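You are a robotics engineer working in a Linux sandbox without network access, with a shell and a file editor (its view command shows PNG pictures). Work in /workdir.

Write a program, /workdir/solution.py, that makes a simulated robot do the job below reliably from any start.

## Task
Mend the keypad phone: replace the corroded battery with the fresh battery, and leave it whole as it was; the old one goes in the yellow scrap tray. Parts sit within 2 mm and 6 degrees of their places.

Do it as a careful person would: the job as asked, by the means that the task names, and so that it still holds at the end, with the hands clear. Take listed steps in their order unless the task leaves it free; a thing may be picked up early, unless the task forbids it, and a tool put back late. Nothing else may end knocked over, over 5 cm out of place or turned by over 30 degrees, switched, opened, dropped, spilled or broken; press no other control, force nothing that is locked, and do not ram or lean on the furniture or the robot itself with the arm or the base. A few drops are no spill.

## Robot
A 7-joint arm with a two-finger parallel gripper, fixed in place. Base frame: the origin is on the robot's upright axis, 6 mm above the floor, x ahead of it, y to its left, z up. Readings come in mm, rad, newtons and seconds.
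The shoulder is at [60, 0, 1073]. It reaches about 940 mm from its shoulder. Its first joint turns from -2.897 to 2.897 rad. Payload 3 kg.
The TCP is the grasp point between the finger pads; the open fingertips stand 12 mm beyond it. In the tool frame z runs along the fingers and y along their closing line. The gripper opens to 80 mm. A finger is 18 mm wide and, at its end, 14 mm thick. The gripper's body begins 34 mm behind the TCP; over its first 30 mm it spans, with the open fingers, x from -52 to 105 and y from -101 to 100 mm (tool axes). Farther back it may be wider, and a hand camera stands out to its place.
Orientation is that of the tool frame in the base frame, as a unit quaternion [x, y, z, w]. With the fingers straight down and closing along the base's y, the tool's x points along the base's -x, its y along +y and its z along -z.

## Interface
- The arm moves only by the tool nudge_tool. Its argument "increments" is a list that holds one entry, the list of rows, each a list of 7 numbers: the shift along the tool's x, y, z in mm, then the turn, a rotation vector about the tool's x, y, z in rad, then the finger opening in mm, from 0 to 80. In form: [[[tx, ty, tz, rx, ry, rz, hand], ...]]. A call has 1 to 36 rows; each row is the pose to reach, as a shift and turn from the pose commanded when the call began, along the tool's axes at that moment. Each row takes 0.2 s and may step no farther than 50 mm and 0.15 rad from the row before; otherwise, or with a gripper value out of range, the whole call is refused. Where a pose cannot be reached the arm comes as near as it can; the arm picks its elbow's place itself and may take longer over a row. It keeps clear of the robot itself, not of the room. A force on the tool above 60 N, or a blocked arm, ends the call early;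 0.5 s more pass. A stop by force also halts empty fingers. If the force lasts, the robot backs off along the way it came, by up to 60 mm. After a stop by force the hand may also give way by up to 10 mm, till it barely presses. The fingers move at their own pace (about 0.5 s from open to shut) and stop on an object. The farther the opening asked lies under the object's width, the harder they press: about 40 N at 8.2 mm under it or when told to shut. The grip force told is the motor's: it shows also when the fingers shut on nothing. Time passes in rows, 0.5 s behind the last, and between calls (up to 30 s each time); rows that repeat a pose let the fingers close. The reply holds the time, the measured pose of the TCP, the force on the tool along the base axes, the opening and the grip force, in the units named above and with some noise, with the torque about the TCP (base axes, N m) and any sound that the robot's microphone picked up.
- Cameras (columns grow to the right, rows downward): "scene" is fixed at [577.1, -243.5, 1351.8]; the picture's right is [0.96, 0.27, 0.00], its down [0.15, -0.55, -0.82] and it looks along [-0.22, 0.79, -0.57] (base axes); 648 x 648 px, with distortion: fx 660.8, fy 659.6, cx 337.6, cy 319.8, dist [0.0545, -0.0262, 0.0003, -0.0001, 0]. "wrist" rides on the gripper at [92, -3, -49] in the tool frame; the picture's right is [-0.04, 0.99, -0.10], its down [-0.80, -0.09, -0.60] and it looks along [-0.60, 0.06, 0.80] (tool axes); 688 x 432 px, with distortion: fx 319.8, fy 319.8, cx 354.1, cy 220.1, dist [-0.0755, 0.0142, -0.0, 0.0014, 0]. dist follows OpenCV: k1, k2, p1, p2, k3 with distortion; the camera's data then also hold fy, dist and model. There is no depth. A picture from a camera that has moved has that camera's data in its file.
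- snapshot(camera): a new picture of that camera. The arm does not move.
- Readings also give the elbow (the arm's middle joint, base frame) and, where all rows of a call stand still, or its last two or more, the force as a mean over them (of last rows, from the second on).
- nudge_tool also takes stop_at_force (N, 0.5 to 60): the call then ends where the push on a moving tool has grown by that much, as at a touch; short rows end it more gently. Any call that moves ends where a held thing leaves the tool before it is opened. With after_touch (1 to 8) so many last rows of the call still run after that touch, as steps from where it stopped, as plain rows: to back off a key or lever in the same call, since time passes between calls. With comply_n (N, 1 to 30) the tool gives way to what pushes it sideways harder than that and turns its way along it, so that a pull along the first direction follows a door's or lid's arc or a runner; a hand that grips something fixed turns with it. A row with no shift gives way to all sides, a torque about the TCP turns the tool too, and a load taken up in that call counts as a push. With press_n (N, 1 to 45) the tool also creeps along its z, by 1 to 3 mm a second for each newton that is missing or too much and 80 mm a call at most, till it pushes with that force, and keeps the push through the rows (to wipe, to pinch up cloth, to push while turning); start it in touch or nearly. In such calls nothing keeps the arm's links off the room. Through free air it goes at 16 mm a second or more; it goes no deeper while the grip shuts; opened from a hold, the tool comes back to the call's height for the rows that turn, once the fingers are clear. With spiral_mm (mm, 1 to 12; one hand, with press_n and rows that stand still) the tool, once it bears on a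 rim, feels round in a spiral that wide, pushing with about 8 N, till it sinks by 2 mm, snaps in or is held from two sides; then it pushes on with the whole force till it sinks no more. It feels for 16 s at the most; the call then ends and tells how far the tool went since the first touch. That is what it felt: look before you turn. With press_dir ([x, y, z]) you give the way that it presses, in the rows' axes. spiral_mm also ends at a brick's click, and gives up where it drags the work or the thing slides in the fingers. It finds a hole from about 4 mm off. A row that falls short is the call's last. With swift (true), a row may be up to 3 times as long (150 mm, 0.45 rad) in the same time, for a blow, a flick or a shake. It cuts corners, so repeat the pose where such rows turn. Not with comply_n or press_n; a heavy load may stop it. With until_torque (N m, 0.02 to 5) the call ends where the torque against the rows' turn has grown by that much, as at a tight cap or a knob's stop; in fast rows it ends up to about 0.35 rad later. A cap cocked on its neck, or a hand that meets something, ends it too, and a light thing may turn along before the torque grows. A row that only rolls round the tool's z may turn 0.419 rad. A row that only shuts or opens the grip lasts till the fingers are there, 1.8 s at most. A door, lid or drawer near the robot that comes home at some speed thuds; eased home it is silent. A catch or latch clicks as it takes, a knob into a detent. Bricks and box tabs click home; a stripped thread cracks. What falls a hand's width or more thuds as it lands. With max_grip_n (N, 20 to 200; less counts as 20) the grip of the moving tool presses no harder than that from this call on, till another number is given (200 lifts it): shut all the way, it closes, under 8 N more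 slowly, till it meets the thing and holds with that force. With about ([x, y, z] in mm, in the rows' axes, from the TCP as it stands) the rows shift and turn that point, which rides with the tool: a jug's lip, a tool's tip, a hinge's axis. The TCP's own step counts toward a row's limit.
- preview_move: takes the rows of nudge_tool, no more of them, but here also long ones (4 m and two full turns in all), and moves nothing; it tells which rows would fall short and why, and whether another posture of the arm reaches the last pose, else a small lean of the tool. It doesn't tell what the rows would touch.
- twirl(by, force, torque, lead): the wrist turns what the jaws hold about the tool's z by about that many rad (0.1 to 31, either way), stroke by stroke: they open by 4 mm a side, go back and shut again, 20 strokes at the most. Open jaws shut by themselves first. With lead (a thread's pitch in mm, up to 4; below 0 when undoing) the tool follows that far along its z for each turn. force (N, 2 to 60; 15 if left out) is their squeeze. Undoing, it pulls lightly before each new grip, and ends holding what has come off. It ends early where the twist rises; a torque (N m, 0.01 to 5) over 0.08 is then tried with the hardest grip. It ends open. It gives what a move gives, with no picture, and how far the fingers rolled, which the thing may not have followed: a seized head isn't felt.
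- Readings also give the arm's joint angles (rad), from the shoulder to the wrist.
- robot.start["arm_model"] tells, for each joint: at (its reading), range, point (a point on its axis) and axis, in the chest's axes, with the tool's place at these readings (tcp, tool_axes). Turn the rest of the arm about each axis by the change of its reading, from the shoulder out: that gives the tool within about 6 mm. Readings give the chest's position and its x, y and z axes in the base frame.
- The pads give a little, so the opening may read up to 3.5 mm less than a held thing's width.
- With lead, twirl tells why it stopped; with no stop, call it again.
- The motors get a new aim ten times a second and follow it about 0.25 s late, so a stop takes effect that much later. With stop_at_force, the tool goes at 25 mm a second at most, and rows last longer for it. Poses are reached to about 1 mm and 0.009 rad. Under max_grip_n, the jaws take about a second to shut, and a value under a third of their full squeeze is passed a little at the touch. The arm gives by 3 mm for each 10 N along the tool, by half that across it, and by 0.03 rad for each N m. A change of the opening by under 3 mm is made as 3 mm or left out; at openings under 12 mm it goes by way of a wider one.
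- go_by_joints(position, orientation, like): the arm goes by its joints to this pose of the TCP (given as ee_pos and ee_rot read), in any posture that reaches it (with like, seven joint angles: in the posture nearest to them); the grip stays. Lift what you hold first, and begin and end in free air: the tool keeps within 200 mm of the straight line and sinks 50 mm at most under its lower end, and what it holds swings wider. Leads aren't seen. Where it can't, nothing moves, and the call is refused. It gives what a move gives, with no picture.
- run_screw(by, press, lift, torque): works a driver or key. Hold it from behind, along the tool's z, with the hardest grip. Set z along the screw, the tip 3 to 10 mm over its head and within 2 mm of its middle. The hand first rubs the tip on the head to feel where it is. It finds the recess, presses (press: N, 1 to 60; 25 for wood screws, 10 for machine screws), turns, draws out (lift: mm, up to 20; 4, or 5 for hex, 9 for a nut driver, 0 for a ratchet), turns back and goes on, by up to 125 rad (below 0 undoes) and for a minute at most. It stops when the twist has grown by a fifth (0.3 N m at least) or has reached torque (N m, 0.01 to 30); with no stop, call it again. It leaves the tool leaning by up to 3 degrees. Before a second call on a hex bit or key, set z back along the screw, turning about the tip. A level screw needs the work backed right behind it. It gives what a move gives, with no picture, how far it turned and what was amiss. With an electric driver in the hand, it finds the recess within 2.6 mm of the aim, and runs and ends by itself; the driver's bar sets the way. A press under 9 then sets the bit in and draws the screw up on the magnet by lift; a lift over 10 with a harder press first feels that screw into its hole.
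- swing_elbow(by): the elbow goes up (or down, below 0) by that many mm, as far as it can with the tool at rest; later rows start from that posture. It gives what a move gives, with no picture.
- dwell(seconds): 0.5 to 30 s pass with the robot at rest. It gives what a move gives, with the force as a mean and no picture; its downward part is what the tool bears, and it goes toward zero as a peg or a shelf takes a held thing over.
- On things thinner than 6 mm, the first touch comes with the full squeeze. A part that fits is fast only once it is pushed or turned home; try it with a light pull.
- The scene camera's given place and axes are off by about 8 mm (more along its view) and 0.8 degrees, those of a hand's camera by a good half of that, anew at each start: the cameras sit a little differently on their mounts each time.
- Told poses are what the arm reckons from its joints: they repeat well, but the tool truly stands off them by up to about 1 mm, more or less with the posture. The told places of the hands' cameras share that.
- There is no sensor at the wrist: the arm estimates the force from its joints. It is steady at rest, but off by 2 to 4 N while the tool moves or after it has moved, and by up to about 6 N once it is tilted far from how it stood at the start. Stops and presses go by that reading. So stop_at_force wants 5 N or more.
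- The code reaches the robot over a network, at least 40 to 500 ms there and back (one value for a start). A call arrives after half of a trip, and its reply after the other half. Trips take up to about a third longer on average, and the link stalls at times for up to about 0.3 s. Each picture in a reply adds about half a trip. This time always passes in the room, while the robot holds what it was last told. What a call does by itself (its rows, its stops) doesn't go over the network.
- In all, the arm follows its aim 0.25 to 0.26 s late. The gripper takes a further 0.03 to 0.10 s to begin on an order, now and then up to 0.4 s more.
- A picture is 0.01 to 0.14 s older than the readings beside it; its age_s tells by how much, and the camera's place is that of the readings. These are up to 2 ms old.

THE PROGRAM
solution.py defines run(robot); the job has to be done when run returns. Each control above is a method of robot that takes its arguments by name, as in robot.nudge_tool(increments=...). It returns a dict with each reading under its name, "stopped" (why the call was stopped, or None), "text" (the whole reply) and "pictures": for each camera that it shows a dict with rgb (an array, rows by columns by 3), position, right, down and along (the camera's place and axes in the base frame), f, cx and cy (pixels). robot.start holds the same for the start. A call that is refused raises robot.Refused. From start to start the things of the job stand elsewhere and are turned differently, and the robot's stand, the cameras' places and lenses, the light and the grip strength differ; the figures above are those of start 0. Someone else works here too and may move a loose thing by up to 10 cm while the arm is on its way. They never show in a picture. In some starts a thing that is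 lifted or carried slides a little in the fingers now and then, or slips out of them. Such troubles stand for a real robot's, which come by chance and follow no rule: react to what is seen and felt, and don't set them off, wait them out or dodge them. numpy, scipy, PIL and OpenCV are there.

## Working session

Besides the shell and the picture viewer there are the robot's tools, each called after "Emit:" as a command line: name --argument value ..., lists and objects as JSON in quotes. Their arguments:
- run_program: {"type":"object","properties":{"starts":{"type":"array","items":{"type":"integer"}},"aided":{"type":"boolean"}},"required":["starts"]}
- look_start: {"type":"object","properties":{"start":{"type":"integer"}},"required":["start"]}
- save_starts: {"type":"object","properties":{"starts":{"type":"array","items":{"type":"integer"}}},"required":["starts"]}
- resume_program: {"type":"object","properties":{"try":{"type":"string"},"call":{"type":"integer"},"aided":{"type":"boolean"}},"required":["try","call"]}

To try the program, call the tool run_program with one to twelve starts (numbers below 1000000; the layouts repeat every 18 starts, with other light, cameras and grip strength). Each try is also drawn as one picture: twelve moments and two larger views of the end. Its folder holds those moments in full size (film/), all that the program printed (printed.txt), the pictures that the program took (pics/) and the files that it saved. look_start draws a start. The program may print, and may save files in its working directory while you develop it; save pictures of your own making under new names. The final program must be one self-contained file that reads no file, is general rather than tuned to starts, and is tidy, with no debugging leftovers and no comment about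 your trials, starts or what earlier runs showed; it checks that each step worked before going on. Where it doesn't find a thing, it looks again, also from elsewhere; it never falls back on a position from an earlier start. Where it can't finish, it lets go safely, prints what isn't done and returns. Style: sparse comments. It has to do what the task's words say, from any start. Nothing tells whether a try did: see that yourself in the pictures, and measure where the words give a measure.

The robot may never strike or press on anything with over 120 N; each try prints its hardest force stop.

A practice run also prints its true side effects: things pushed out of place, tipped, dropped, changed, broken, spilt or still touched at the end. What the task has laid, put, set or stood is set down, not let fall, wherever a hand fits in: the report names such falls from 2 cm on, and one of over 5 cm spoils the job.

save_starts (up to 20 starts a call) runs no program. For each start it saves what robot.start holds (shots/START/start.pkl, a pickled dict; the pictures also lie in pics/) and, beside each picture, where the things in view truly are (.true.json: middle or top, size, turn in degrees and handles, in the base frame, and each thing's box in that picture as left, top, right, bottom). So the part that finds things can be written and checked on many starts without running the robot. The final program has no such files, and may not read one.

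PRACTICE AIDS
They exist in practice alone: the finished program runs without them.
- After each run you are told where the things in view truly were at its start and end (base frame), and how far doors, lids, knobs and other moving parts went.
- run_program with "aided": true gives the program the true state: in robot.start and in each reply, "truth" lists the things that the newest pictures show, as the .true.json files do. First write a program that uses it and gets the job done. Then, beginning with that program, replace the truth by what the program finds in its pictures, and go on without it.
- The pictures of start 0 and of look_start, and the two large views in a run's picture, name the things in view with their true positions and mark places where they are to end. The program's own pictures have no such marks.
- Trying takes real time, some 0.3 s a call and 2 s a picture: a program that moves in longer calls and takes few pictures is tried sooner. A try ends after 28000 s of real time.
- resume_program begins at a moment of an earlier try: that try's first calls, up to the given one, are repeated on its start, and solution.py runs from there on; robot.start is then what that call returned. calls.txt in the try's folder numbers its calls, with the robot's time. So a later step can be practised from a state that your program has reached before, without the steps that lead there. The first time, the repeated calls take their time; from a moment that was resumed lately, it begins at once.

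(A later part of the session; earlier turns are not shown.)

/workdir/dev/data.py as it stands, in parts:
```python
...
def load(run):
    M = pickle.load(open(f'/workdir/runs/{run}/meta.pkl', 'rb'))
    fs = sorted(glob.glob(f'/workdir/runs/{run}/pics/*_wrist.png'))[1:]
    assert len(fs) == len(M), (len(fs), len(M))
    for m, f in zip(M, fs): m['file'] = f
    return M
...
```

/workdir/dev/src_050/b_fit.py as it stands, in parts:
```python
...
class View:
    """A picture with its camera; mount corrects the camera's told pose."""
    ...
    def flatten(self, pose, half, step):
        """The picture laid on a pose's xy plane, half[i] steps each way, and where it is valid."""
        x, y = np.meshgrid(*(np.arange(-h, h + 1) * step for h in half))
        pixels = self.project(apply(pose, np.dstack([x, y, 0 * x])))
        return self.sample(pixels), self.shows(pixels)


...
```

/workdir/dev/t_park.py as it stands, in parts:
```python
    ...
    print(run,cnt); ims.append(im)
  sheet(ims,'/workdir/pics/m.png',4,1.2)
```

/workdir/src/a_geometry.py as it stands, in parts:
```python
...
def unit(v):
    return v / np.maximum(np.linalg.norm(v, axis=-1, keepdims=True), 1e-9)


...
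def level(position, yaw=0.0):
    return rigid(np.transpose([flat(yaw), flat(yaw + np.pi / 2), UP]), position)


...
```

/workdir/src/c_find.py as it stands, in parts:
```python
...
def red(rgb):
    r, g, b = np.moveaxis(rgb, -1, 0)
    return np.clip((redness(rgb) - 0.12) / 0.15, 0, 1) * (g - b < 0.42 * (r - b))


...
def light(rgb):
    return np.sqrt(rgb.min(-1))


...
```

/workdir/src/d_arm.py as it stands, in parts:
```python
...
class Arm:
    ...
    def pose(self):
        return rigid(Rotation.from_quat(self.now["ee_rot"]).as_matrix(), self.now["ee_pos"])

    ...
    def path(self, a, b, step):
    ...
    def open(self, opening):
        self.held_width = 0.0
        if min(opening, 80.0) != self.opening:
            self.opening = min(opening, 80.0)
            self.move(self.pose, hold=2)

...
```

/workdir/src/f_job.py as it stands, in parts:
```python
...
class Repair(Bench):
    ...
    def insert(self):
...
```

Emit:
run_program --starts '[90,91,92,93,94,95,96,97,98,99,100,101]'

```text
start 90: the program ran to its end; ended at 283 s after 196 calls; force stops 0; side effects: none; picture: runs/055_start90/film.png
truly, at the start (base frame, mm): fresh battery middle [299.0, 505.0, 753.0], turned -53.0 degrees; red keypad phone middle [436.0, 491.0, 758.0], turned -52.0 degrees; battery cover middle [427.0, 502.0, 762.0], turned -52.0 degrees; scrap top [570.0, 325.0, 738.0], turned -47.0 degrees; battery rest middle [300.0, 500.0, 742.0], turned -54.0 degrees
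truly, at the end (base frame, mm): red keypad phone middle [436.0, 491.0, 758.0], turned -52.0 degrees; battery cover middle [427.0, 502.0, 762.0], turned -51.0 degrees; corroded battery middle [568.0, 325.0, 741.0], turned -50.0 degrees; scrap top [570.0, 325.0, 738.0], turned -47.0 degrees; battery rest middle [300.0, 500.0, 742.0], turned -54.0 degrees; yellow scrap tray middle [570.0, 325.0, 747.0], turned -47.0 degrees; leaflet middle [662.0, 529.0, 867.0], turned -48.0 degrees; eye cup middle [557.0, 110.0, 744.0], turned -101.0 degrees
The phone is mended.

start 91: the program ran to its end; ended at 340 s after 221 calls; force stops 0; side effects: none; picture: runs/055_start91/film.png
truly, at the start (base frame, mm): fresh battery middle [201.0, 851.0, 754.0], turned -42.0 degrees; red keypad phone middle [277.0, 631.0, 762.0], turned -39.0 degrees; battery cover middle [265.0, 641.0, 766.0], turned -39.0 degrees; scrap top [443.0, 489.0, 741.0], turned -37.0 degrees; eye cup middle [499.0, 317.0, 745.0], turned -52.0 degrees; yellow scrap tray middle [443.0, 489.0, 749.0], turned -37.0 degrees; eye cup middle [541.0, 245.0, 745.0], turned -10.0 degrees; optical head middle [688.0, 387.0, 808.0], turned -28.0 degrees; stop collar middle [619.0, 135.0, 744.0], turned -7.0 degrees
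truly, at the end (base frame, mm): red keypad phone middle [277.0, 631.0, 762.0], turned -39.0 degrees; battery cover middle [265.0, 641.0, 766.0], turned -39.0 degrees; corroded battery middle [440.0, 490.0, 743.0], turned -40.0 degrees; scrap top [443.0, 489.0, 741.0], turned -37.0 degrees; yellow scrap tray middle [443.0, 489.0, 749.0], turned -37.0 degrees; battery rest middle [199.0, 849.0, 744.0], turned -29.0 degrees; leaflet middle [488.0, 848.0, 869.0], turned -35.0 degrees; eye cup middle [499.0, 317.0, 745.0], turned -52.0 degrees
Trouble: the part slipped out of the fingers.
The phone is mended.

start 92: the program ran to its end; ended at 233 s after 183 calls; force stops 0; side effects: none; picture: runs/055_start92/film.png
truly, at the start (base frame, mm): fresh battery middle [839.0, -311.0, 754.0], turned 157.0 degrees; red keypad phone middle [696.0, -407.0, 760.0], turned -141.0 degrees; battery cover middle [707.0, -398.0, 764.0], turned -141.0 degrees; scrap top [527.0, -501.0, 740.0], turned -152.0 degrees
truly, at the end (base frame, mm): red keypad phone middle [696.0, -407.0, 760.0], turned -141.0 degrees; battery cover middle [707.0, -398.0, 764.0], turned -141.0 degrees; corroded battery middle [529.0, -499.0, 742.0], turned -150.0 degrees; scrap top [527.0, -501.0, 740.0], turned -152.0 degrees; battery rest middle [836.0, -309.0, 744.0], turned -170.0 degrees; yellow scrap tray middle [527.0, -501.0, 748.0], turned -152.0 degrees; leaflet middle [746.0, -653.0, 869.0], turned -140.0 degrees
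The phone is mended.

start 93: the program ran to its end; ended at 242 s after 194 calls; force stops 0; side effects: none; picture: runs/055_start93/film.png
truly, at the start (base frame, mm): fresh battery middle [53.0, 694.0, 763.0], turned 100.0 degrees; red keypad phone middle [216.0, 635.0, 770.0], turned -44.0 degrees; battery cover middle [207.0, 644.0, 773.0], turned -44.0 degrees; scrap top [347.0, 461.0, 750.0], turned -57.0 degrees; yellow scrap tray middle [347.0, 461.0, 759.0], turned -57.0 degrees; eye cup middle [445.0, 195.0, 755.0], turned -39.0 degrees; eye cup middle [513.0, 216.0, 755.0], turned -33.0 degrees; optical head middle [600.0, 321.0, 816.0], turned -29.0 degrees; stop collar middle [584.0, 132.0, 754.0], turned -94.0 degrees
truly, at the end (base frame, mm): red keypad phone middle [216.0, 635.0, 770.0], turned -44.0 degrees; battery cover middle [207.0, 644.0, 773.0], turned -44.0 degrees; corroded battery middle [346.0, 461.0, 753.0], turned -30.0 degrees; scrap top [347.0, 461.0, 750.0], turned -57.0 degrees; leaflet middle [296.0, 795.0, 879.0], turned -39.0 degrees; battery rest middle [50.0, 699.0, 753.0], turned -83.0 degrees; yellow scrap tray middle [347.0, 461.0, 759.0], turned -57.0 degrees
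The phone is mended.

start 94: the program ran to its end; ended at 283 s after 193 calls; force stops 0; side effects: none; picture: runs/055_start94/film.png
truly, at the start (base frame, mm): fresh battery middle [182.0, 770.0, 751.0], turned -47.0 degrees; red keypad phone middle [330.0, 639.0, 758.0], turned -43.0 degrees; battery cover middle [320.0, 649.0, 761.0], turned -43.0 degrees; scrap top [446.0, 493.0, 737.0], turned -38.0 degrees; yellow scrap tray middle [446.0, 493.0, 745.0], turned -38.0 degrees; eye cup middle [554.0, 282.0, 742.0], turned -40.0 degrees; optical head middle [653.0, 334.0, 806.0], turned -24.0 degrees
truly, at the end (base frame, mm): red keypad phone middle [330.0, 639.0, 758.0], turned -43.0 degrees; battery cover middle [320.0, 649.0, 761.0], turned -43.0 degrees; corroded battery middle [415.0, 492.0, 740.0], turned -43.0 degrees; scrap top [446.0, 493.0, 737.0], turned -38.0 degrees; yellow scrap tray middle [446.0, 493.0, 745.0], turned -38.0 degrees; battery rest middle [183.0, 765.0, 741.0], turned -40.0 degrees; leaflet middle [478.0, 845.0, 866.0], turned -27.0 degrees
The phone is mended.

start 95: the program ran to its end; ended at 298 s after 197 calls; force stops 0; side effects: none; picture: runs/055_start95/film.png
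truly, at the start (base frame, mm): fresh battery middle [393.0, 574.0, 760.0], turned -22.0 degrees; red keypad phone middle [275.0, 702.0, 767.0], turned -41.0 degrees; battery cover middle [264.0, 711.0, 770.0], turned -41.0 degrees; scrap top [55.0, 772.0, 747.0], turned -67.0 degrees; battery rest middle [397.0, 577.0, 750.0], turned -26.0 degrees
truly, at the end (base frame, mm): red keypad phone middle [275.0, 702.0, 767.0], turned -41.0 degrees; battery cover middle [264.0, 711.0, 770.0], turned -41.0 degrees; corroded battery middle [54.0, 772.0, 749.0], turned -40.0 degrees; scrap top [55.0, 772.0, 747.0], turned -67.0 degrees; battery rest middle [397.0, 577.0, 750.0], turned -26.0 degrees; leaflet middle [503.0, 821.0, 875.0], turned -54.0 degrees; yellow scrap tray middle [55.0, 772.0, 755.0], turned -67.0 degrees
The phone is mended.

start 96: the program ran to its end; ended at 337 s after 216 calls; force stops 0; side effects: none; picture: runs/055_start96/film.png
truly, at the start (base frame, mm): fresh battery middle [38.0, 675.0, 750.0], turned -24.0 degrees; red keypad phone middle [276.0, 645.0, 757.0], turned -42.0 degrees; battery cover middle [265.0, 654.0, 761.0], turned -42.0 degrees; scrap top [421.0, 485.0, 737.0], turned -54.0 degrees; yellow scrap tray middle [421.0, 485.0, 746.0], turned -54.0 degrees; battery rest middle [39.0, 680.0, 740.0], turned -40.0 degrees
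truly, at the end (base frame, mm): red keypad phone middle [276.0, 645.0, 757.0], turned -42.0 degrees; battery cover middle [265.0, 654.0, 761.0], turned -42.0 degrees; corroded battery middle [420.0, 485.0, 740.0], turned -50.0 degrees; scrap top [421.0, 485.0, 737.0], turned -54.0 degrees; yellow scrap tray middle [421.0, 485.0, 746.0], turned -54.0 degrees; battery rest middle [39.0, 680.0, 740.0], turned -40.0 degrees; leaflet middle [517.0, 840.0, 866.0], turned -37.0 degrees
The phone is mended.

start 97: the program ran to its end; ended at 234 s after 185 calls; force stops 0; side effects: none; picture: runs/055_start97/film.png
truly, at the start (base frame, mm): fresh battery middle [600.0, 395.0, 763.0], turned 115.0 degrees; red keypad phone middle [470.0, 558.0, 772.0], turned -51.0 degrees; battery cover middle [461.0, 570.0, 776.0], turned -51.0 degrees; scrap top [306.0, 671.0, 750.0], turned 131.0 degrees
truly, at the end (base frame, mm): red keypad phone middle [470.0, 558.0, 772.0], turned -51.0 degrees; battery cover middle [461.0, 570.0, 776.0], turned -51.0 degrees; corroded battery middle [305.0, 673.0, 753.0], turned -50.0 degrees; scrap top [306.0, 671.0, 750.0], turned 131.0 degrees; yellow scrap tray middle [306.0, 671.0, 759.0], turned 131.0 degrees; battery rest middle [602.0, 391.0, 753.0], turned 110.0 degrees; leaflet middle [721.0, 621.0, 879.0], turned -52.0 degrees
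The phone is mended.

start 98: the program ran to its end; ended at 388 s after 273 calls; force stops 0; side effects: none; picture: runs/055_start98/film.png
truly, at the start (base frame, mm): fresh battery middle [454.0, 589.0, 761.0], turned 145.0 degrees; red keypad phone middle [285.0, 712.0, 768.0], turned -38.0 degrees; battery cover middle [274.0, 721.0, 771.0], turned -38.0 degrees; scrap top [96.0, 742.0, 748.0], turned -14.0 degrees; eye cup middle [506.0, 363.0, 753.0], turned -74.0 degrees; stop collar middle [669.0, 242.0, 751.0], turned -45.0 degrees; eye cup middle [673.0, 334.0, 753.0], turned 5.0 degrees
truly, at the end (base frame, mm): red keypad phone middle [285.0, 712.0, 768.0], turned -38.0 degrees; battery cover middle [274.0, 721.0, 771.0], turned -38.0 degrees; corroded battery middle [95.0, 742.0, 750.0], turned -40.0 degrees; scrap top [96.0, 742.0, 748.0], turned -14.0 degrees; yellow scrap tray middle [96.0, 742.0, 757.0], turned -14.0 degrees; battery rest middle [455.0, 584.0, 751.0], turned -50.0 degrees; leaflet middle [462.0, 865.0, 876.0], turned -49.0 degrees; eye cup middle [506.0, 363.0, 753.0], turned -74.0 degrees
The phone is mended.

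start 99: the program ran to its end; ended at 273 s after 194 calls; force stops 0; side effects: none; picture: runs/055_start99/film.png
truly, at the start (base frame, mm): fresh battery middle [41.0, 552.0, 754.0], turned 107.0 degrees; red keypad phone middle [270.0, 558.0, 762.0], turned -40.0 degrees; battery cover middle [259.0, 567.0, 765.0], turned -40.0 degrees; scrap top [433.0, 403.0, 741.0], turned -44.0 degrees; battery rest middle [39.0, 557.0, 744.0], turned -58.0 degrees
truly, at the end (base frame, mm): red keypad phone middle [270.0, 558.0, 762.0], turned -40.0 degrees; battery cover middle [259.0, 567.0, 765.0], turned -40.0 degrees; corroded battery middle [433.0, 404.0, 744.0], turned -100.0 degrees; scrap top [433.0, 403.0, 741.0], turned -44.0 degrees; leaflet middle [394.0, 668.0, 870.0], turned -42.0 degrees; battery rest middle [39.0, 557.0, 744.0], turned -58.0 degrees; yellow scrap tray middle [433.0, 403.0, 750.0], turned -44.0 degrees; eye cup middle [481.0, 236.0, 745.0], turned -29.0 degrees
The phone is mended.

start 100: the program ran to its end; ended at 287 s after 214 calls; force stops 0; side effects: none; picture: runs/055_start100/film.png
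truly, at the start (base frame, mm): fresh battery middle [265.0, 664.0, 751.0], turned 86.0 degrees; red keypad phone middle [348.0, 532.0, 758.0], turned -46.0 degrees; battery cover middle [338.0, 543.0, 761.0], turned -46.0 degrees; scrap top [468.0, 373.0, 737.0], turned -27.0 degrees; yellow scrap tray middle [468.0, 373.0, 746.0], turned -27.0 degrees; leaflet middle [481.0, 683.0, 866.0], turned -42.0 degrees; battery rest middle [262.0, 660.0, 741.0], turned -66.0 degrees; eye cup middle [503.0, 153.0, 742.0], turned -101.0 degrees
truly, at the end (base frame, mm): red keypad phone middle [348.0, 532.0, 758.0], turned -46.0 degrees; battery cover middle [338.0, 543.0, 761.0], turned -46.0 degrees; corroded battery middle [467.0, 373.0, 740.0], turned -60.0 degrees; scrap top [468.0, 373.0, 737.0], turned -27.0 degrees; leaflet middle [481.0, 683.0, 866.0], turned -42.0 degrees; battery rest middle [262.0, 660.0, 741.0], turned -66.0 degrees; yellow scrap tray middle [468.0, 373.0, 746.0], turned -27.0 degrees
Trouble: the part slipped out of the fingers.
The phone is mended.

start 101: the program ran to its end; ended at 264 s after 194 calls; force stops 0; side effects: none; picture: runs/055_start101/film.png
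truly, at the start (base frame, mm): fresh battery middle [5.0, 716.0, 756.0], turned 167.0 degrees; red keypad phone middle [230.0, 684.0, 763.0], turned -39.0 degrees; battery cover middle [218.0, 694.0, 766.0], turned -39.0 degrees; scrap top [358.0, 568.0, 741.0], turned -30.0 degrees; eye cup middle [444.0, 348.0, 745.0], turned -52.0 degrees; yellow scrap tray middle [358.0, 568.0, 749.0], turned -30.0 degrees; eye cup middle [507.0, 264.0, 745.0], turned -23.0 degrees; optical head middle [591.0, 375.0, 808.0], turned -23.0 degrees
truly, at the end (base frame, mm): red keypad phone middle [230.0, 684.0, 763.0], turned -39.0 degrees; battery cover middle [218.0, 694.0, 766.0], turned -39.0 degrees; corroded battery middle [357.0, 570.0, 744.0], turned -30.0 degrees; scrap top [358.0, 569.0, 741.0], turned -30.0 degrees; yellow scrap tray middle [358.0, 569.0, 749.0], turned -30.0 degrees; battery rest middle [9.0, 715.0, 745.0], turned -17.0 degrees; leaflet middle [424.0, 829.0, 869.0], turned -34.0 degrees
The phone is mended.
```

```bash
cd /workdir/runs; ls 054_start78 054_start78/pics | head -20; cat 054_start78/pics/0*_wrist.json | head -c 700; echo; head -5 054_start78/calls.txt; ls 054_start78/film; ls ../shots/0 ../shots/0/pics; ls ../shots | wc -l
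```

```text
054_start78:
calls.txt
film
film.png
pics
printed.txt
solution.py

054_start78/pics:
000_scene.json
000_scene.png
000_wrist.json
000_wrist.png
001_scene.json
001_scene.png
003_wrist.json
003_wrist.png
006_wrist.json
006_wrist.png
008_wrist.json
{"position": [137.4, 401.8, 1037.6], "right": [0.0231, 0.9984, 0.0517], "down": [0.7901, -0.0499, 0.611], "along": [0.6126, 0.0268, -0.7899], "f": 295.3, "cx": 330.1, "cy": 212.6, "fy": 296.2, "dist": [-0.0752, 0.0197, -0.0009, -0.0004, 0], "model": "radial", "age_s": 0.05}{"position": [217.0, 423.7, 1072.2], "right": [-0.924, 0.3789, 0.051], "down": [0.3386, 0.7492, 0.5693], "along": [0.1774, 0.5433, -0.8205], "f": 295.3, "cx": 330.1, "cy": 212.6, "fy": 296.2, "dist": [-0.0752, 0.0197, -0.0009, -0.0004, 0], "model": "radial", "age_s": 0.02}{"position": [164.8, 503.9, 1050.7], "right": [-0.75, 0.6598, 0.0472], "down": [0.5778, 0.6187, 0.5324], "along": [0.3221, 0.4266, -0.8452], "f": 295.3, 
1 0.2 s snapshot
2 3.8 s nudge_tool
3 4.1 s snapshot
4 6.4 s nudge_tool
5 6.7 s snapshot
00_0s.png
01_13s.png
02_40s.png
03_56s.png
04_78s.png
05_97s.png
06_124s.png
07_148s.png
08_186s.png
09_220s.png
10_272s.png
11_311s.png
../shots/0:
pics
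start.pkl

../shots/0/pics:
000_scene.json
000_scene.png
000_scene.true.json
000_wrist.json
000_wrist.png
000_wrist.true.json
38
```

```bash
cd /workdir/dev; cat > verify.py <<'E'
import sys,glob,json,cv2,numpy as np
sys.dont_write_bytecode=True
sys.path.insert(0,'/workdir'); from solution import *
P={0:(436,491,758,-52),1:(277,631,762,-39),2:(696,-407,760,-141),3:(216,635,770,-44),4:(330,639,758,-43),5:(275,702,767,-41),6:(276,645,757,-42),7:(470,558,772,-51),8:(285,712,768,-38),9:(270,558,762,-40),10:(348,532,758,-46),11:(230,684,763,-39),12:(410,541,763,-46),13:(380,616,765,-44),14:(418,579,774,-52),15:(406,608,765,-48),16:(291,761,769,-41),17:(381,610,763,-40)}
tiles=[]
for d in sorted(sum([glob.glob(f'/workdir/runs/{r}_*') for r in sys.argv[1:]],[]),key=lambda d:int(d.split('start')[1])):
    n=int(d.split('start')[1]); p=P[n%18]; pose=level([p[0],p[1],p[2]+6],np.radians(p[3])); L=[]
    for f in sorted(glob.glob(d+'/pics/*wrist.png')):
        v=View(dict(json.load(open(f[:-3]+'json')),rgb=cv2.imread(f)[...,::-1]))
        e=v.eye-pose[:3,3]
        if np.linalg.norm(e)>175 or unit(e)[2]<0.85: continue
        im,ok=v.flatten(pose,(120,58),0.5)
        if ok.mean()>0.9: L.append((red(im[35:80,60:120]).mean()>0.7,light(im[35:80,60:120]).mean(),im))
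    op=[x for x in L if not x[0]]; top=max(x[1] for x in op)
    a=[x for x in op if x[1]>0.85*top][-1][2]; b=L[-1][2]
    t=np.vstack([a,b])[::-1,:,::-1].clip(0,255).astype(np.uint8).copy(); cv2.putText(t,str(n),(2,14),0,.5,(0,255,255)); tiles.append(t)
tiles+=[0*tiles[0]]*(-len(tiles)%6)
cv2.imwrite('/workdir/pics/m.png',np.vstack([np.hstack(tiles[k:k+6]) for k in range(0,len(tiles),6)]))
E
python3 verify.py 054 055
```

```text
(no output)
```

View /workdir/pics/m.png

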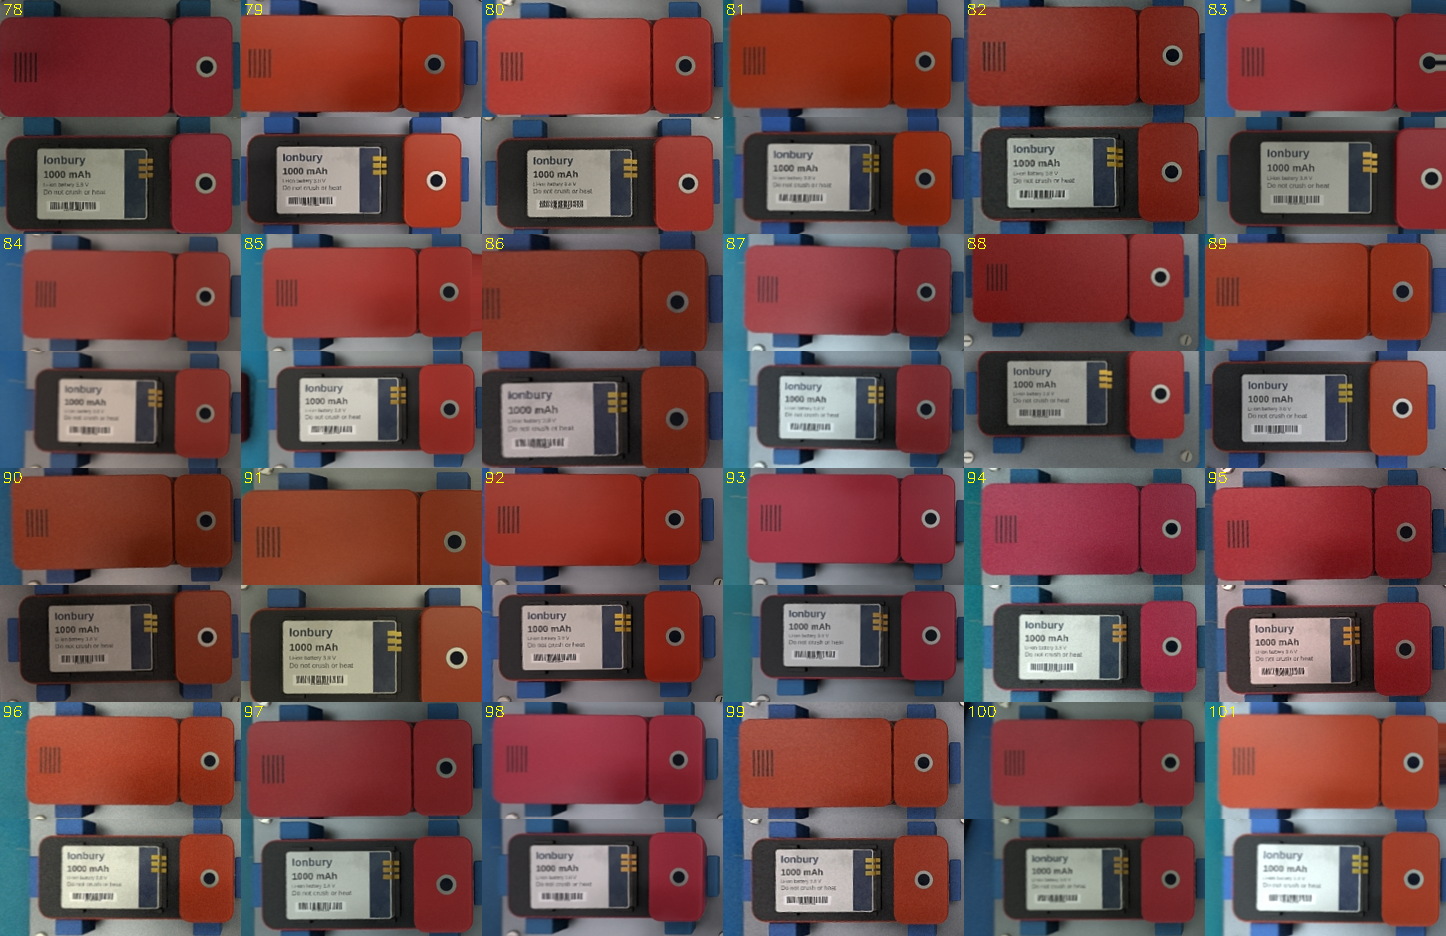

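Emit:
run_program --starts '[104729,215443,326157,436871,547585,658299,769013,879727,990441,51234,162838,273552]'

```text
start 104729: the program ran to its end; ended at 259 s after 175 calls; force stops 0; side effects: none; picture: runs/056_start104729/film.png
truly, at the start (base frame, mm): fresh battery middle [393.0, 574.0, 760.0], turned -22.0 degrees; red keypad phone middle [275.0, 702.0, 767.0], turned -41.0 degrees; battery cover middle [264.0, 711.0, 770.0], turned -41.0 degrees; scrap top [55.0, 772.0, 747.0], turned -67.0 degrees
truly, at the end (base frame, mm): red keypad phone middle [275.0, 702.0, 767.0], turned -41.0 degrees; battery cover middle [264.0, 711.0, 770.0], turned -41.0 degrees; corroded battery middle [52.0, 772.0, 749.0], turned -40.0 degrees; scrap top [55.0, 772.0, 747.0], turned -67.0 degrees; battery rest middle [397.0, 577.0, 750.0], turned -26.0 degrees; yellow scrap tray middle [55.0, 772.0, 755.0], turned -67.0 degrees; leaflet middle [503.0, 821.0, 875.0], turned -54.0 degrees
The phone is mended.

start 215443: the program ran to its end; ended at 305 s after 214 calls; force stops 0; side effects: none; picture: runs/056_start215443/film.png
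truly, at the start (base frame, mm): fresh battery middle [201.0, 851.0, 754.0], turned -42.0 degrees; red keypad phone middle [277.0, 631.0, 762.0], turned -39.0 degrees; battery cover middle [265.0, 641.0, 766.0], turned -39.0 degrees; scrap top [443.0, 489.0, 741.0], turned -37.0 degrees; yellow scrap tray middle [443.0, 489.0, 749.0], turned -37.0 degrees; eye cup middle [499.0, 317.0, 745.0], turned -52.0 degrees
truly, at the end (base frame, mm): red keypad phone middle [277.0, 631.0, 762.0], turned -39.0 degrees; battery cover middle [265.0, 641.0, 766.0], turned -39.0 degrees; corroded battery middle [441.0, 489.0, 743.0], turned -40.0 degrees; scrap top [443.0, 489.0, 741.0], turned -37.0 degrees; yellow scrap tray middle [443.0, 489.0, 749.0], turned -37.0 degrees; battery rest middle [199.0, 849.0, 744.0], turned -29.0 degrees; leaflet middle [488.0, 848.0, 869.0], turned -35.0 degrees; eye cup middle [499.0, 317.0, 745.0], turned -52.0 degrees
The phone is mended.

start 326157: the program ran to its end; ended at 413 s after 264 calls; force stops 0; side effects: none; picture: runs/056_start326157/film.png
truly, at the start (base frame, mm): fresh battery middle [259.0, 680.0, 757.0], turned 152.0 degrees; red keypad phone middle [406.0, 608.0, 765.0], turned -48.0 degrees; battery cover middle [396.0, 619.0, 768.0], turned -48.0 degrees; scrap top [533.0, 435.0, 744.0], turned -31.0 degrees; eye cup middle [594.0, 180.0, 749.0], turned -12.0 degrees; eye cup middle [622.0, 105.0, 749.0], turned -44.0 degrees; optical head middle [741.0, 268.0, 810.0], turned -50.0 degrees; yellow scrap tray middle [533.0, 435.0, 752.0], turned -31.0 degrees
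truly, at the end (base frame, mm): red keypad phone middle [406.0, 608.0, 765.0], turned -48.0 degrees; battery cover middle [396.0, 619.0, 768.0], turned -48.0 degrees; corroded battery middle [532.0, 437.0, 746.0], turned -60.0 degrees; scrap top [533.0, 435.0, 744.0], turned -31.0 degrees; battery rest middle [260.0, 682.0, 747.0], turned -55.0 degrees; leaflet middle [533.0, 806.0, 873.0], turned -30.0 degrees; yellow scrap tray middle [533.0, 435.0, 752.0], turned -31.0 degrees
Trouble: the part slipped out of the fingers.
Trouble: the fresh battery lay awkwardly and had to be slid aside.
Trouble: the fresh battery lay awkwardly and had to be slid aside.
The phone is mended.

start 436871: the program ran to its end; ended at 230 s after 181 calls; force stops 0; side effects: none; picture: runs/056_start436871/film.png
truly, at the start (base frame, mm): fresh battery middle [5.0, 716.0, 756.0], turned 168.0 degrees; red keypad phone middle [230.0, 684.0, 763.0], turned -39.0 degrees; battery cover middle [218.0, 694.0, 766.0], turned -39.0 degrees; scrap top [358.0, 568.0, 741.0], turned -30.0 degrees; battery rest middle [9.0, 715.0, 745.0], turned -17.0 degrees
truly, at the end (base frame, mm): red keypad phone middle [230.0, 684.0, 763.0], turned -39.0 degrees; battery cover middle [218.0, 694.0, 766.0], turned -39.0 degrees; corroded battery middle [355.0, 570.0, 744.0], turned -30.0 degrees; scrap top [358.0, 568.0, 741.0], turned -30.0 degrees; yellow scrap tray middle [358.0, 568.0, 749.0], turned -30.0 degrees; battery rest middle [9.0, 715.0, 745.0], turned -17.0 degrees; leaflet middle [423.0, 830.0, 869.0], turned -34.0 degrees
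The phone is mended.

start 547585: the program ran to its end; ended at 236 s after 173 calls; force stops 0; side effects: none; picture: runs/056_start547585/film.png
truly, at the start (base frame, mm): fresh battery middle [599.0, 395.0, 763.0], turned 115.0 degrees; red keypad phone middle [470.0, 558.0, 772.0], turned -51.0 degrees; battery cover middle [460.0, 570.0, 776.0], turned -51.0 degrees; scrap top [305.0, 671.0, 750.0], turned 131.0 degrees; yellow scrap tray middle [305.0, 671.0, 759.0], turned 131.0 degrees; battery rest middle [601.0, 391.0, 753.0], turned 110.0 degrees
truly, at the end (base frame, mm): red keypad phone middle [470.0, 558.0, 772.0], turned -51.0 degrees; battery cover middle [460.0, 570.0, 776.0], turned -51.0 degrees; corroded battery middle [305.0, 672.0, 753.0], turned -50.0 degrees; scrap top [305.0, 671.0, 750.0], turned 131.0 degrees; yellow scrap tray middle [305.0, 671.0, 759.0], turned 131.0 degrees; leaflet middle [721.0, 621.0, 879.0], turned -52.0 degrees; battery rest middle [601.0, 391.0, 753.0], turned 110.0 degrees
The phone is mended.

start 658299: the program ran to its end; ended at 362 s after 266 calls; force stops 0; side effects: none; picture: runs/056_start658299/film.png
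truly, at the start (base frame, mm): fresh battery middle [53.0, 694.0, 763.0], turned 100.0 degrees; red keypad phone middle [216.0, 635.0, 770.0], turned -44.0 degrees; battery cover middle [207.0, 644.0, 773.0], turned -44.0 degrees; scrap top [347.0, 461.0, 750.0], turned -57.0 degrees; battery rest middle [50.0, 699.0, 753.0], turned -83.0 degrees; leaflet middle [296.0, 795.0, 879.0], turned -39.0 degrees; yellow scrap tray middle [347.0, 461.0, 759.0], turned -57.0 degrees
truly, at the end (base frame, mm): red keypad phone middle [216.0, 635.0, 770.0], turned -44.0 degrees; battery cover middle [207.0, 644.0, 773.0], turned -44.0 degrees; corroded battery middle [347.0, 463.0, 753.0], turned -30.0 degrees; scrap top [347.0, 461.0, 750.0], turned -57.0 degrees; leaflet middle [296.0, 795.0, 879.0], turned -39.0 degrees; battery rest middle [50.0, 699.0, 753.0], turned -83.0 degrees; yellow scrap tray middle [347.0, 461.0, 759.0], turned -57.0 degrees
Trouble: the part slipped out of the fingers.
Trouble: the cover lay awkwardly and had to be slid aside.
Trouble: the cover lay awkwardly and had to be slid aside.
Trouble: the cover lay awkwardly and had to be slid aside.
Trouble: the cover lay awkwardly and had to be slid aside.
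The phone is mended.

start 769013: the program ran to its end; ended at 338 s after 214 calls; force stops 0; side effects: none; picture: runs/056_start769013/film.png
truly, at the start (base frame, mm): fresh battery middle [254.0, 745.0, 757.0], turned 133.0 degrees; red keypad phone middle [381.0, 610.0, 763.0], turned -40.0 degrees; battery cover middle [370.0, 619.0, 766.0], turned -40.0 degrees; scrap top [504.0, 475.0, 743.0], turned -45.0 degrees; battery rest middle [250.0, 746.0, 747.0], turned -53.0 degrees
truly, at the end (base frame, mm): red keypad phone middle [381.0, 610.0, 763.0], turned -40.0 degrees; battery cover middle [370.0, 619.0, 766.0], turned -40.0 degrees; corroded battery middle [503.0, 475.0, 746.0], turned -50.0 degrees; scrap top [504.0, 475.0, 743.0], turned -45.0 degrees; yellow scrap tray middle [504.0, 475.0, 752.0], turned -45.0 degrees; leaflet middle [566.0, 745.0, 872.0], turned -25.0 degrees; battery rest middle [250.0, 746.0, 747.0], turned -53.0 degrees
The phone is mended.

start 879727: the program ran to its end; ended at 275 s after 213 calls; force stops 0; side effects: none; picture: runs/056_start879727/film.png
truly, at the start (base frame, mm): fresh battery middle [192.0, 612.0, 758.0], turned 136.0 degrees; red keypad phone middle [380.0, 616.0, 765.0], turned -44.0 degrees; battery cover middle [370.0, 626.0, 769.0], turned -44.0 degrees; scrap top [513.0, 451.0, 744.0], turned -39.0 degrees; battery rest middle [188.0, 610.0, 748.0], turned -34.0 degrees
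truly, at the end (base frame, mm): red keypad phone middle [380.0, 616.0, 765.0], turned -44.0 degrees; battery cover middle [370.0, 626.0, 769.0], turned -44.0 degrees; corroded battery middle [511.0, 452.0, 747.0], turned -40.0 degrees; scrap top [513.0, 451.0, 744.0], turned -39.0 degrees; battery rest middle [188.0, 610.0, 748.0], turned -34.0 degrees; yellow scrap tray middle [513.0, 451.0, 753.0], turned -39.0 degrees; leaflet middle [642.0, 789.0, 873.0], turned -38.0 degrees
Trouble: the part slipped out of the fingers.
The phone is mended.

start 990441: the program ran to its end; ended at 379 s after 280 calls; force stops 0; side effects: none; picture: runs/056_start990441/film.png
truly, at the start (base frame, mm): fresh battery middle [41.0, 552.0, 754.0], turned 107.0 degrees; red keypad phone middle [270.0, 558.0, 762.0], turned -40.0 degrees; battery cover middle [258.0, 568.0, 765.0], turned -40.0 degrees; scrap top [432.0, 403.0, 741.0], turned -44.0 degrees; battery rest middle [39.0, 557.0, 744.0], turned -58.0 degrees
truly, at the end (base frame, mm): red keypad phone middle [270.0, 558.0, 762.0], turned -40.0 degrees; battery cover middle [258.0, 568.0, 765.0], turned -40.0 degrees; corroded battery middle [433.0, 404.0, 744.0], turned -100.0 degrees; scrap top [432.0, 403.0, 741.0], turned -44.0 degrees; leaflet middle [394.0, 668.0, 870.0], turned -42.0 degrees; battery rest middle [39.0, 557.0, 744.0], turned -58.0 degrees; yellow scrap tray middle [432.0, 403.0, 750.0], turned -44.0 degrees
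Trouble: the part slipped out of the fingers.
Trouble: the cover lay awkwardly and had to be slid aside.
The phone is mended.

start 51234: the program ran to its end; ended at 329 s after 279 calls; force stops 0; side effects: none; picture: runs/056_start51234/film.png
truly, at the start (base frame, mm): fresh battery middle [38.0, 675.0, 750.0], turned -24.0 degrees; red keypad phone middle [276.0, 645.0, 757.0], turned -42.0 degrees; battery cover middle [265.0, 654.0, 761.0], turned -42.0 degrees; scrap top [421.0, 485.0, 737.0], turned -54.0 degrees; battery rest middle [39.0, 680.0, 740.0], turned -40.0 degrees; yellow scrap tray middle [421.0, 485.0, 746.0], turned -54.0 degrees
truly, at the end (base frame, mm): red keypad phone middle [276.0, 645.0, 757.0], turned -42.0 degrees; battery cover middle [265.0, 654.0, 761.0], turned -42.0 degrees; corroded battery middle [420.0, 487.0, 740.0], turned -50.0 degrees; scrap top [421.0, 485.0, 737.0], turned -54.0 degrees; battery rest middle [39.0, 680.0, 740.0], turned -40.0 degrees; yellow scrap tray middle [421.0, 485.0, 746.0], turned -54.0 degrees; leaflet middle [517.0, 840.0, 866.0], turned -37.0 degrees
The phone is mended.

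start 162838: the program ran to its end; ended at 291 s after 221 calls; force stops 0; side effects: none; picture: runs/056_start162838/film.png
truly, at the start (base frame, mm): fresh battery middle [266.0, 663.0, 751.0], turned 86.0 degrees; red keypad phone middle [349.0, 532.0, 758.0], turned -46.0 degrees; battery cover middle [338.0, 543.0, 761.0], turned -46.0 degrees; scrap top [468.0, 372.0, 737.0], turned -27.0 degrees; battery rest middle [263.0, 660.0, 741.0], turned -66.0 degrees
truly, at the end (base frame, mm): red keypad phone middle [349.0, 532.0, 758.0], turned -46.0 degrees; battery cover middle [338.0, 543.0, 761.0], turned -46.0 degrees; corroded battery middle [469.0, 374.0, 740.0], turned -60.0 degrees; scrap top [468.0, 372.0, 737.0], turned -27.0 degrees; battery rest middle [263.0, 660.0, 741.0], turned -66.0 degrees; leaflet middle [481.0, 683.0, 866.0], turned -42.0 degrees; yellow scrap tray middle [468.0, 372.0, 746.0], turned -27.0 degrees
Trouble: the part slipped out of the fingers.
Trouble: the part slipped out of the fingers.
The phone is mended.

start 273552: the program ran to its end; ended at 289 s after 188 calls; force stops 0; side effects: none; picture: runs/056_start273552/film.png
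truly, at the start (base frame, mm): fresh battery middle [38.0, 675.0, 750.0], turned -24.0 degrees; red keypad phone middle [276.0, 645.0, 757.0], turned -42.0 degrees; battery cover middle [265.0, 654.0, 761.0], turned -42.0 degrees; scrap top [421.0, 485.0, 737.0], turned -54.0 degrees; battery rest middle [39.0, 680.0, 740.0], turned -40.0 degrees
truly, at the end (base frame, mm): red keypad phone middle [276.0, 645.0, 757.0], turned -42.0 degrees; battery cover middle [265.0, 654.0, 761.0], turned -42.0 degrees; corroded battery middle [419.0, 487.0, 740.0], turned -50.0 degrees; scrap top [421.0, 485.0, 737.0], turned -54.0 degrees; battery rest middle [39.0, 680.0, 740.0], turned -40.0 degrees; yellow scrap tray middle [421.0, 485.0, 746.0], turned -54.0 degrees; leaflet middle [517.0, 840.0, 866.0], turned -37.0 degrees
The phone is mended.
```

Emit:
run_program --starts '[384266,494980,605694,716408,827122,937836,48550,159264,269978,380693,491407,602121]'

```text
start 384266: the program ran to its end; ended at 256 s after 206 calls; force stops 0; side effects: none; picture: runs/057_start384266/film.png
truly, at the start (base frame, mm): fresh battery middle [839.0, -311.0, 754.0], turned 157.0 degrees; red keypad phone middle [696.0, -407.0, 760.0], turned -141.0 degrees; battery cover middle [707.0, -398.0, 764.0], turned -141.0 degrees; scrap top [527.0, -501.0, 740.0], turned -152.0 degrees; yellow scrap tray middle [527.0, -501.0, 748.0], turned -152.0 degrees
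truly, at the end (base frame, mm): red keypad phone middle [696.0, -407.0, 760.0], turned -141.0 degrees; battery cover middle [707.0, -398.0, 764.0], turned -140.0 degrees; corroded battery middle [528.0, -500.0, 742.0], turned -150.0 degrees; scrap top [527.0, -501.0, 740.0], turned -152.0 degrees; battery rest middle [836.0, -309.0, 744.0], turned -170.0 degrees; yellow scrap tray middle [527.0, -501.0, 748.0], turned -152.0 degrees; leaflet middle [746.0, -653.0, 869.0], turned -140.0 degrees
The phone is mended.

start 494980: the program ran to its end; ended at 312 s after 222 calls; force stops 0; side effects: none; picture: runs/057_start494980/film.png
truly, at the start (base frame, mm): fresh battery middle [144.0, 732.0, 763.0], turned 148.0 degrees; red keypad phone middle [292.0, 761.0, 769.0], turned -41.0 degrees; battery cover middle [281.0, 770.0, 773.0], turned -41.0 degrees; scrap top [432.0, 633.0, 749.0], turned -36.0 degrees; battery rest middle [144.0, 728.0, 752.0], turned -47.0 degrees
truly, at the end (base frame, mm): red keypad phone middle [292.0, 761.0, 769.0], turned -41.0 degrees; battery cover middle [281.0, 770.0, 773.0], turned -41.0 degrees; corroded battery middle [443.0, 597.0, 751.0], turned -35.0 degrees; scrap top [432.0, 633.0, 749.0], turned -36.0 degrees; battery rest middle [144.0, 728.0, 752.0], turned -47.0 degrees; yellow scrap tray middle [432.0, 633.0, 757.0], turned -36.0 degrees; leaflet middle [417.0, 988.0, 877.0], turned -52.0 degrees
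Trouble: the part slipped out of the fingers.
The phone is mended.

start 605694: the program ran to its end; ended at 281 s after 182 calls; force stops 0; side effects: none; picture: runs/057_start605694/film.png
truly, at the start (base frame, mm): fresh battery middle [533.0, 409.0, 757.0], turned 120.0 degrees; red keypad phone middle [410.0, 541.0, 763.0], turned -46.0 degrees; battery cover middle [401.0, 551.0, 767.0], turned -46.0 degrees; scrap top [238.0, 647.0, 744.0], turned -47.0 degrees
truly, at the end (base frame, mm): red keypad phone middle [410.0, 541.0, 763.0], turned -46.0 degrees; battery cover middle [401.0, 551.0, 767.0], turned -46.0 degrees; corroded battery middle [238.0, 649.0, 746.0], turned -50.0 degrees; scrap top [238.0, 647.0, 744.0], turned -47.0 degrees; leaflet middle [620.0, 598.0, 873.0], turned -53.0 degrees; yellow scrap tray middle [238.0, 647.0, 752.0], turned -47.0 degrees; battery rest middle [531.0, 412.0, 747.0], turned -43.0 degrees
The phone is mended.

start 716408: the program ran to its end; ended at 304 s after 221 calls; force stops 0; side effects: none; picture: runs/057_start716408/film.png
truly, at the start (base frame, mm): fresh battery middle [454.0, 589.0, 761.0], turned 145.0 degrees; red keypad phone middle [285.0, 712.0, 768.0], turned -38.0 degrees; battery cover middle [274.0, 721.0, 771.0], turned -38.0 degrees; scrap top [96.0, 742.0, 748.0], turned -14.0 degrees; eye cup middle [506.0, 363.0, 753.0], turned -74.0 degrees
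truly, at the end (base frame, mm): red keypad phone middle [285.0, 712.0, 768.0], turned -38.0 degrees; battery cover middle [274.0, 721.0, 771.0], turned -38.0 degrees; corroded battery middle [94.0, 743.0, 750.0], turned -40.0 degrees; scrap top [96.0, 742.0, 748.0], turned -14.0 degrees; yellow scrap tray middle [96.0, 742.0, 757.0], turned -14.0 degrees; leaflet middle [462.0, 865.0, 876.0], turned -49.0 degrees; battery rest middle [455.0, 584.0, 751.0], turned -50.0 degrees
Trouble: the cover lay awkwardly and had to be slid aside.
The phone is mended.

start 827122: the program ran to its end; ended at 234 s after 185 calls; force stops 0; side effects: none; picture: runs/057_start827122/film.png
truly, at the start (base frame, mm): fresh battery middle [182.0, 770.0, 751.0], turned -47.0 degrees; red keypad phone middle [330.0, 639.0, 758.0], turned -43.0 degrees; battery cover middle [320.0, 649.0, 761.0], turned -43.0 degrees; scrap top [446.0, 493.0, 737.0], turned -38.0 degrees; yellow scrap tray middle [446.0, 493.0, 745.0], turned -38.0 degrees; eye cup middle [554.0, 282.0, 742.0], turned -40.0 degrees
truly, at the end (base frame, mm): red keypad phone middle [330.0, 639.0, 758.0], turned -43.0 degrees; battery cover middle [320.0, 649.0, 761.0], turned -43.0 degrees; corroded battery middle [446.0, 494.0, 740.0], turned -40.0 degrees; scrap top [446.0, 493.0, 737.0], turned -38.0 degrees; yellow scrap tray middle [446.0, 493.0, 745.0], turned -38.0 degrees; battery rest middle [183.0, 765.0, 741.0], turned -40.0 degrees; leaflet middle [478.0, 845.0, 866.0], turned -27.0 degrees
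The phone is mended.

start 937836: the program ran to its end; ended at 233 s after 188 calls; force stops 0; side effects: none; picture: runs/057_start937836/film.png
truly, at the start (base frame, mm): fresh battery middle [299.0, 505.0, 753.0], turned -53.0 degrees; red keypad phone middle [436.0, 491.0, 758.0], turned -52.0 degrees; battery cover middle [427.0, 502.0, 762.0], turned -52.0 degrees; scrap top [570.0, 325.0, 738.0], turned -47.0 degrees; battery rest middle [300.0, 500.0, 742.0], turned -54.0 degrees; leaflet middle [662.0, 529.0, 867.0], turned -48.0 degrees; yellow scrap tray middle [570.0, 325.0, 747.0], turned -47.0 degrees
truly, at the end (base frame, mm): red keypad phone middle [436.0, 491.0, 758.0], turned -52.0 degrees; battery cover middle [427.0, 502.0, 762.0], turned -51.0 degrees; corroded battery middle [569.0, 326.0, 741.0], turned -50.0 degrees; scrap top [570.0, 325.0, 738.0], turned -47.0 degrees; battery rest middle [300.0, 500.0, 742.0], turned -54.0 degrees; leaflet middle [662.0, 529.0, 867.0], turned -48.0 degrees; yellow scrap tray middle [570.0, 325.0, 747.0], turned -47.0 degrees; eye cup middle [557.0, 110.0, 744.0], turned -101.0 degrees
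The phone is mended.

start 48550: the program ran to its end; ended at 236 s after 189 calls; force stops 0; side effects: none; picture: runs/057_start48550/film.png
truly, at the start (base frame, mm): fresh battery middle [182.0, 770.0, 751.0], turned -47.0 degrees; red keypad phone middle [330.0, 639.0, 758.0], turned -43.0 degrees; battery cover middle [320.0, 649.0, 761.0], turned -43.0 degrees; scrap top [446.0, 493.0, 737.0], turned -38.0 degrees
truly, at the end (base frame, mm): red keypad phone middle [330.0, 639.0, 758.0], turned -43.0 degrees; battery cover middle [320.0, 649.0, 761.0], turned -43.0 degrees; corroded battery middle [444.0, 494.0, 740.0], turned -40.0 degrees; scrap top [446.0, 493.0, 737.0], turned -38.0 degrees; yellow scrap tray middle [446.0, 493.0, 745.0], turned -38.0 degrees; battery rest middle [183.0, 765.0, 741.0], turned -40.0 degrees; leaflet middle [478.0, 845.0, 866.0], turned -27.0 degrees
The phone is mended.

start 159264: the program ran to its end; ended at 396 s after 239 calls; force stops 0; side effects: none; picture: runs/057_start159264/film.png
truly, at the start (base frame, mm): fresh battery middle [299.0, 505.0, 753.0], turned -53.0 degrees; red keypad phone middle [436.0, 491.0, 758.0], turned -52.0 degrees; battery cover middle [427.0, 502.0, 762.0], turned -52.0 degrees; scrap top [570.0, 325.0, 738.0], turned -47.0 degrees; eye cup middle [557.0, 110.0, 744.0], turned -101.0 degrees; yellow scrap tray middle [570.0, 325.0, 747.0], turned -47.0 degrees; optical head middle [724.0, 149.0, 805.0], turned -93.0 degrees
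truly, at the end (base frame, mm): fresh battery middle [481.0, 544.0, 742.0], turned -98.0 degrees; red keypad phone middle [436.0, 491.0, 758.0], turned -52.0 degrees; battery cover middle [358.0, 416.0, 738.0], turned -52.0 degrees; corroded battery middle [568.0, 327.0, 741.0], turned -50.0 degrees; scrap top [570.0, 325.0, 738.0], turned -47.0 degrees; battery rest middle [300.0, 500.0, 742.0], turned -54.0 degrees; leaflet middle [662.0, 529.0, 867.0], turned -48.0 degrees; yellow scrap tray middle [570.0, 325.0, 747.0], turned -47.0 degrees; eye cup middle [557.0, 110.0, 744.0], turned -101.0 degrees
Trouble: the part slipped out of the fingers.
Trouble: the arm was stopped: stopped in row 3: the held thing left the tool; the commanded pose is now the measured one.
Trouble: the fresh battery is out of the hand's reach.
Trouble: the fresh battery is out of the hand's reach.
Trouble: the fresh battery is out of the hand's reach.
Trouble: the fresh battery is out of the hand's reach.
Trouble: the fresh battery is out of the hand's reach.
Trouble: the fresh battery is out of the hand's reach.
Trouble: the fresh battery is out of the hand's reach.
Trouble: the fresh battery is out of the hand's reach.
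Trouble: the fresh battery is out of the hand's reach.
Trouble: the fresh battery is out of the hand's reach.
Trouble: the fresh battery is out of the hand's reach.
Trouble: the fresh battery is out of the hand's reach.
Trouble: the fresh battery is out of the hand's reach.
Trouble: the fresh battery is out of the hand's reach.
Trouble: the fresh battery is out of the hand's reach.
Trouble: the fresh battery is out of the hand's reach.
Trouble: the fresh battery is out of the hand's reach.
Trouble: the fresh battery is out of the hand's reach.
Not done: fitting the fresh battery, closing the phone, checking the scrap tray.

start 269978: the program ran to its end; ended at 258 s after 183 calls; force stops 0; side effects: none; picture: runs/057_start269978/film.png
truly, at the start (base frame, mm): fresh battery middle [296.0, 745.0, 765.0], turned -73.0 degrees; red keypad phone middle [418.0, 579.0, 774.0], turned -52.0 degrees; battery cover middle [409.0, 591.0, 777.0], turned -52.0 degrees; scrap top [525.0, 422.0, 752.0], turned -65.0 degrees; eye cup middle [596.0, 220.0, 758.0], turned -78.0 degrees; eye cup middle [695.0, 127.0, 758.0], turned -107.0 degrees; optical head middle [762.0, 226.0, 824.0], turned -76.0 degrees; yellow scrap tray middle [525.0, 422.0, 761.0], turned -65.0 degrees; stop collar middle [713.0, 54.0, 755.0], turned -95.0 degrees
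truly, at the end (base frame, mm): red keypad phone middle [418.0, 579.0, 774.0], turned -52.0 degrees; battery cover middle [409.0, 591.0, 777.0], turned -51.0 degrees; corroded battery middle [526.0, 424.0, 755.0], turned -40.0 degrees; scrap top [525.0, 422.0, 752.0], turned -65.0 degrees; battery rest middle [298.0, 741.0, 756.0], turned -73.0 degrees; leaflet middle [625.0, 665.0, 881.0], turned -51.0 degrees; yellow scrap tray middle [525.0, 422.0, 761.0], turned -65.0 degrees
The phone is mended.

start 380693: the program ran to its end; ended at 269 s after 216 calls; force stops 0; side effects: none; picture: runs/057_start380693/film.png
truly, at the start (base frame, mm): fresh battery middle [5.0, 716.0, 756.0], turned 168.0 degrees; red keypad phone middle [230.0, 684.0, 763.0], turned -39.0 degrees; battery cover middle [218.0, 694.0, 766.0], turned -39.0 degrees; scrap top [358.0, 568.0, 741.0], turned -30.0 degrees; battery rest middle [9.0, 715.0, 745.0], turned -17.0 degrees
truly, at the end (base frame, mm): red keypad phone middle [230.0, 684.0, 763.0], turned -39.0 degrees; battery cover middle [218.0, 694.0, 766.0], turned -39.0 degrees; corroded battery middle [354.0, 569.0, 744.0], turned -30.0 degrees; scrap top [358.0, 568.0, 741.0], turned -30.0 degrees; yellow scrap tray middle [358.0, 568.0, 749.0], turned -30.0 degrees; leaflet middle [423.0, 830.0, 869.0], turned -34.0 degrees; battery rest middle [9.0, 715.0, 745.0], turned -17.0 degrees; eye cup middle [444.0, 348.0, 745.0], turned -52.0 degrees
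The phone is mended.

start 491407: the program ran to its end; ended at 272 s after 187 calls; force stops 0; side effects: none; picture: runs/057_start491407/film.png
truly, at the start (base frame, mm): fresh battery middle [599.0, 395.0, 763.0], turned 115.0 degrees; red keypad phone middle [470.0, 558.0, 772.0], turned -51.0 degrees; battery cover middle [460.0, 570.0, 776.0], turned -51.0 degrees; scrap top [305.0, 671.0, 750.0], turned 131.0 degrees; battery rest middle [601.0, 391.0, 753.0], turned 110.0 degrees; yellow scrap tray middle [305.0, 671.0, 759.0], turned 131.0 degrees; eye cup middle [664.0, 180.0, 755.0], turned -30.0 degrees
truly, at the end (base frame, mm): red keypad phone middle [470.0, 558.0, 772.0], turned -51.0 degrees; battery cover middle [460.0, 570.0, 776.0], turned -50.0 degrees; corroded battery middle [305.0, 673.0, 753.0], turned -50.0 degrees; scrap top [305.0, 671.0, 750.0], turned 131.0 degrees; yellow scrap tray middle [305.0, 671.0, 759.0], turned 131.0 degrees; battery rest middle [601.0, 391.0, 753.0], turned 110.0 degrees; leaflet middle [721.0, 621.0, 879.0], turned -52.0 degrees
The phone is mended.

start 602121: the program ran to its end; ended at 297 s after 184 calls; force stops 0; side effects: none; picture: runs/057_start602121/film.png
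truly, at the start (base frame, mm): fresh battery middle [53.0, 694.0, 763.0], turned 100.0 degrees; red keypad phone middle [217.0, 635.0, 770.0], turned -44.0 degrees; battery cover middle [207.0, 644.0, 773.0], turned -44.0 degrees; scrap top [348.0, 461.0, 750.0], turned -57.0 degrees; battery rest middle [50.0, 699.0, 753.0], turned -83.0 degrees; leaflet middle [297.0, 795.0, 879.0], turned -39.0 degrees
truly, at the end (base frame, mm): red keypad phone middle [217.0, 635.0, 770.0], turned -44.0 degrees; battery cover middle [207.0, 644.0, 773.0], turned -44.0 degrees; corroded battery middle [345.0, 462.0, 753.0], turned -30.0 degrees; scrap top [348.0, 461.0, 750.0], turned -57.0 degrees; leaflet middle [297.0, 795.0, 879.0], turned -39.0 degrees; battery rest middle [50.0, 699.0, 753.0], turned -83.0 degrees; yellow scrap tray middle [348.0, 461.0, 759.0], turned -57.0 degrees
The phone is mended.
```

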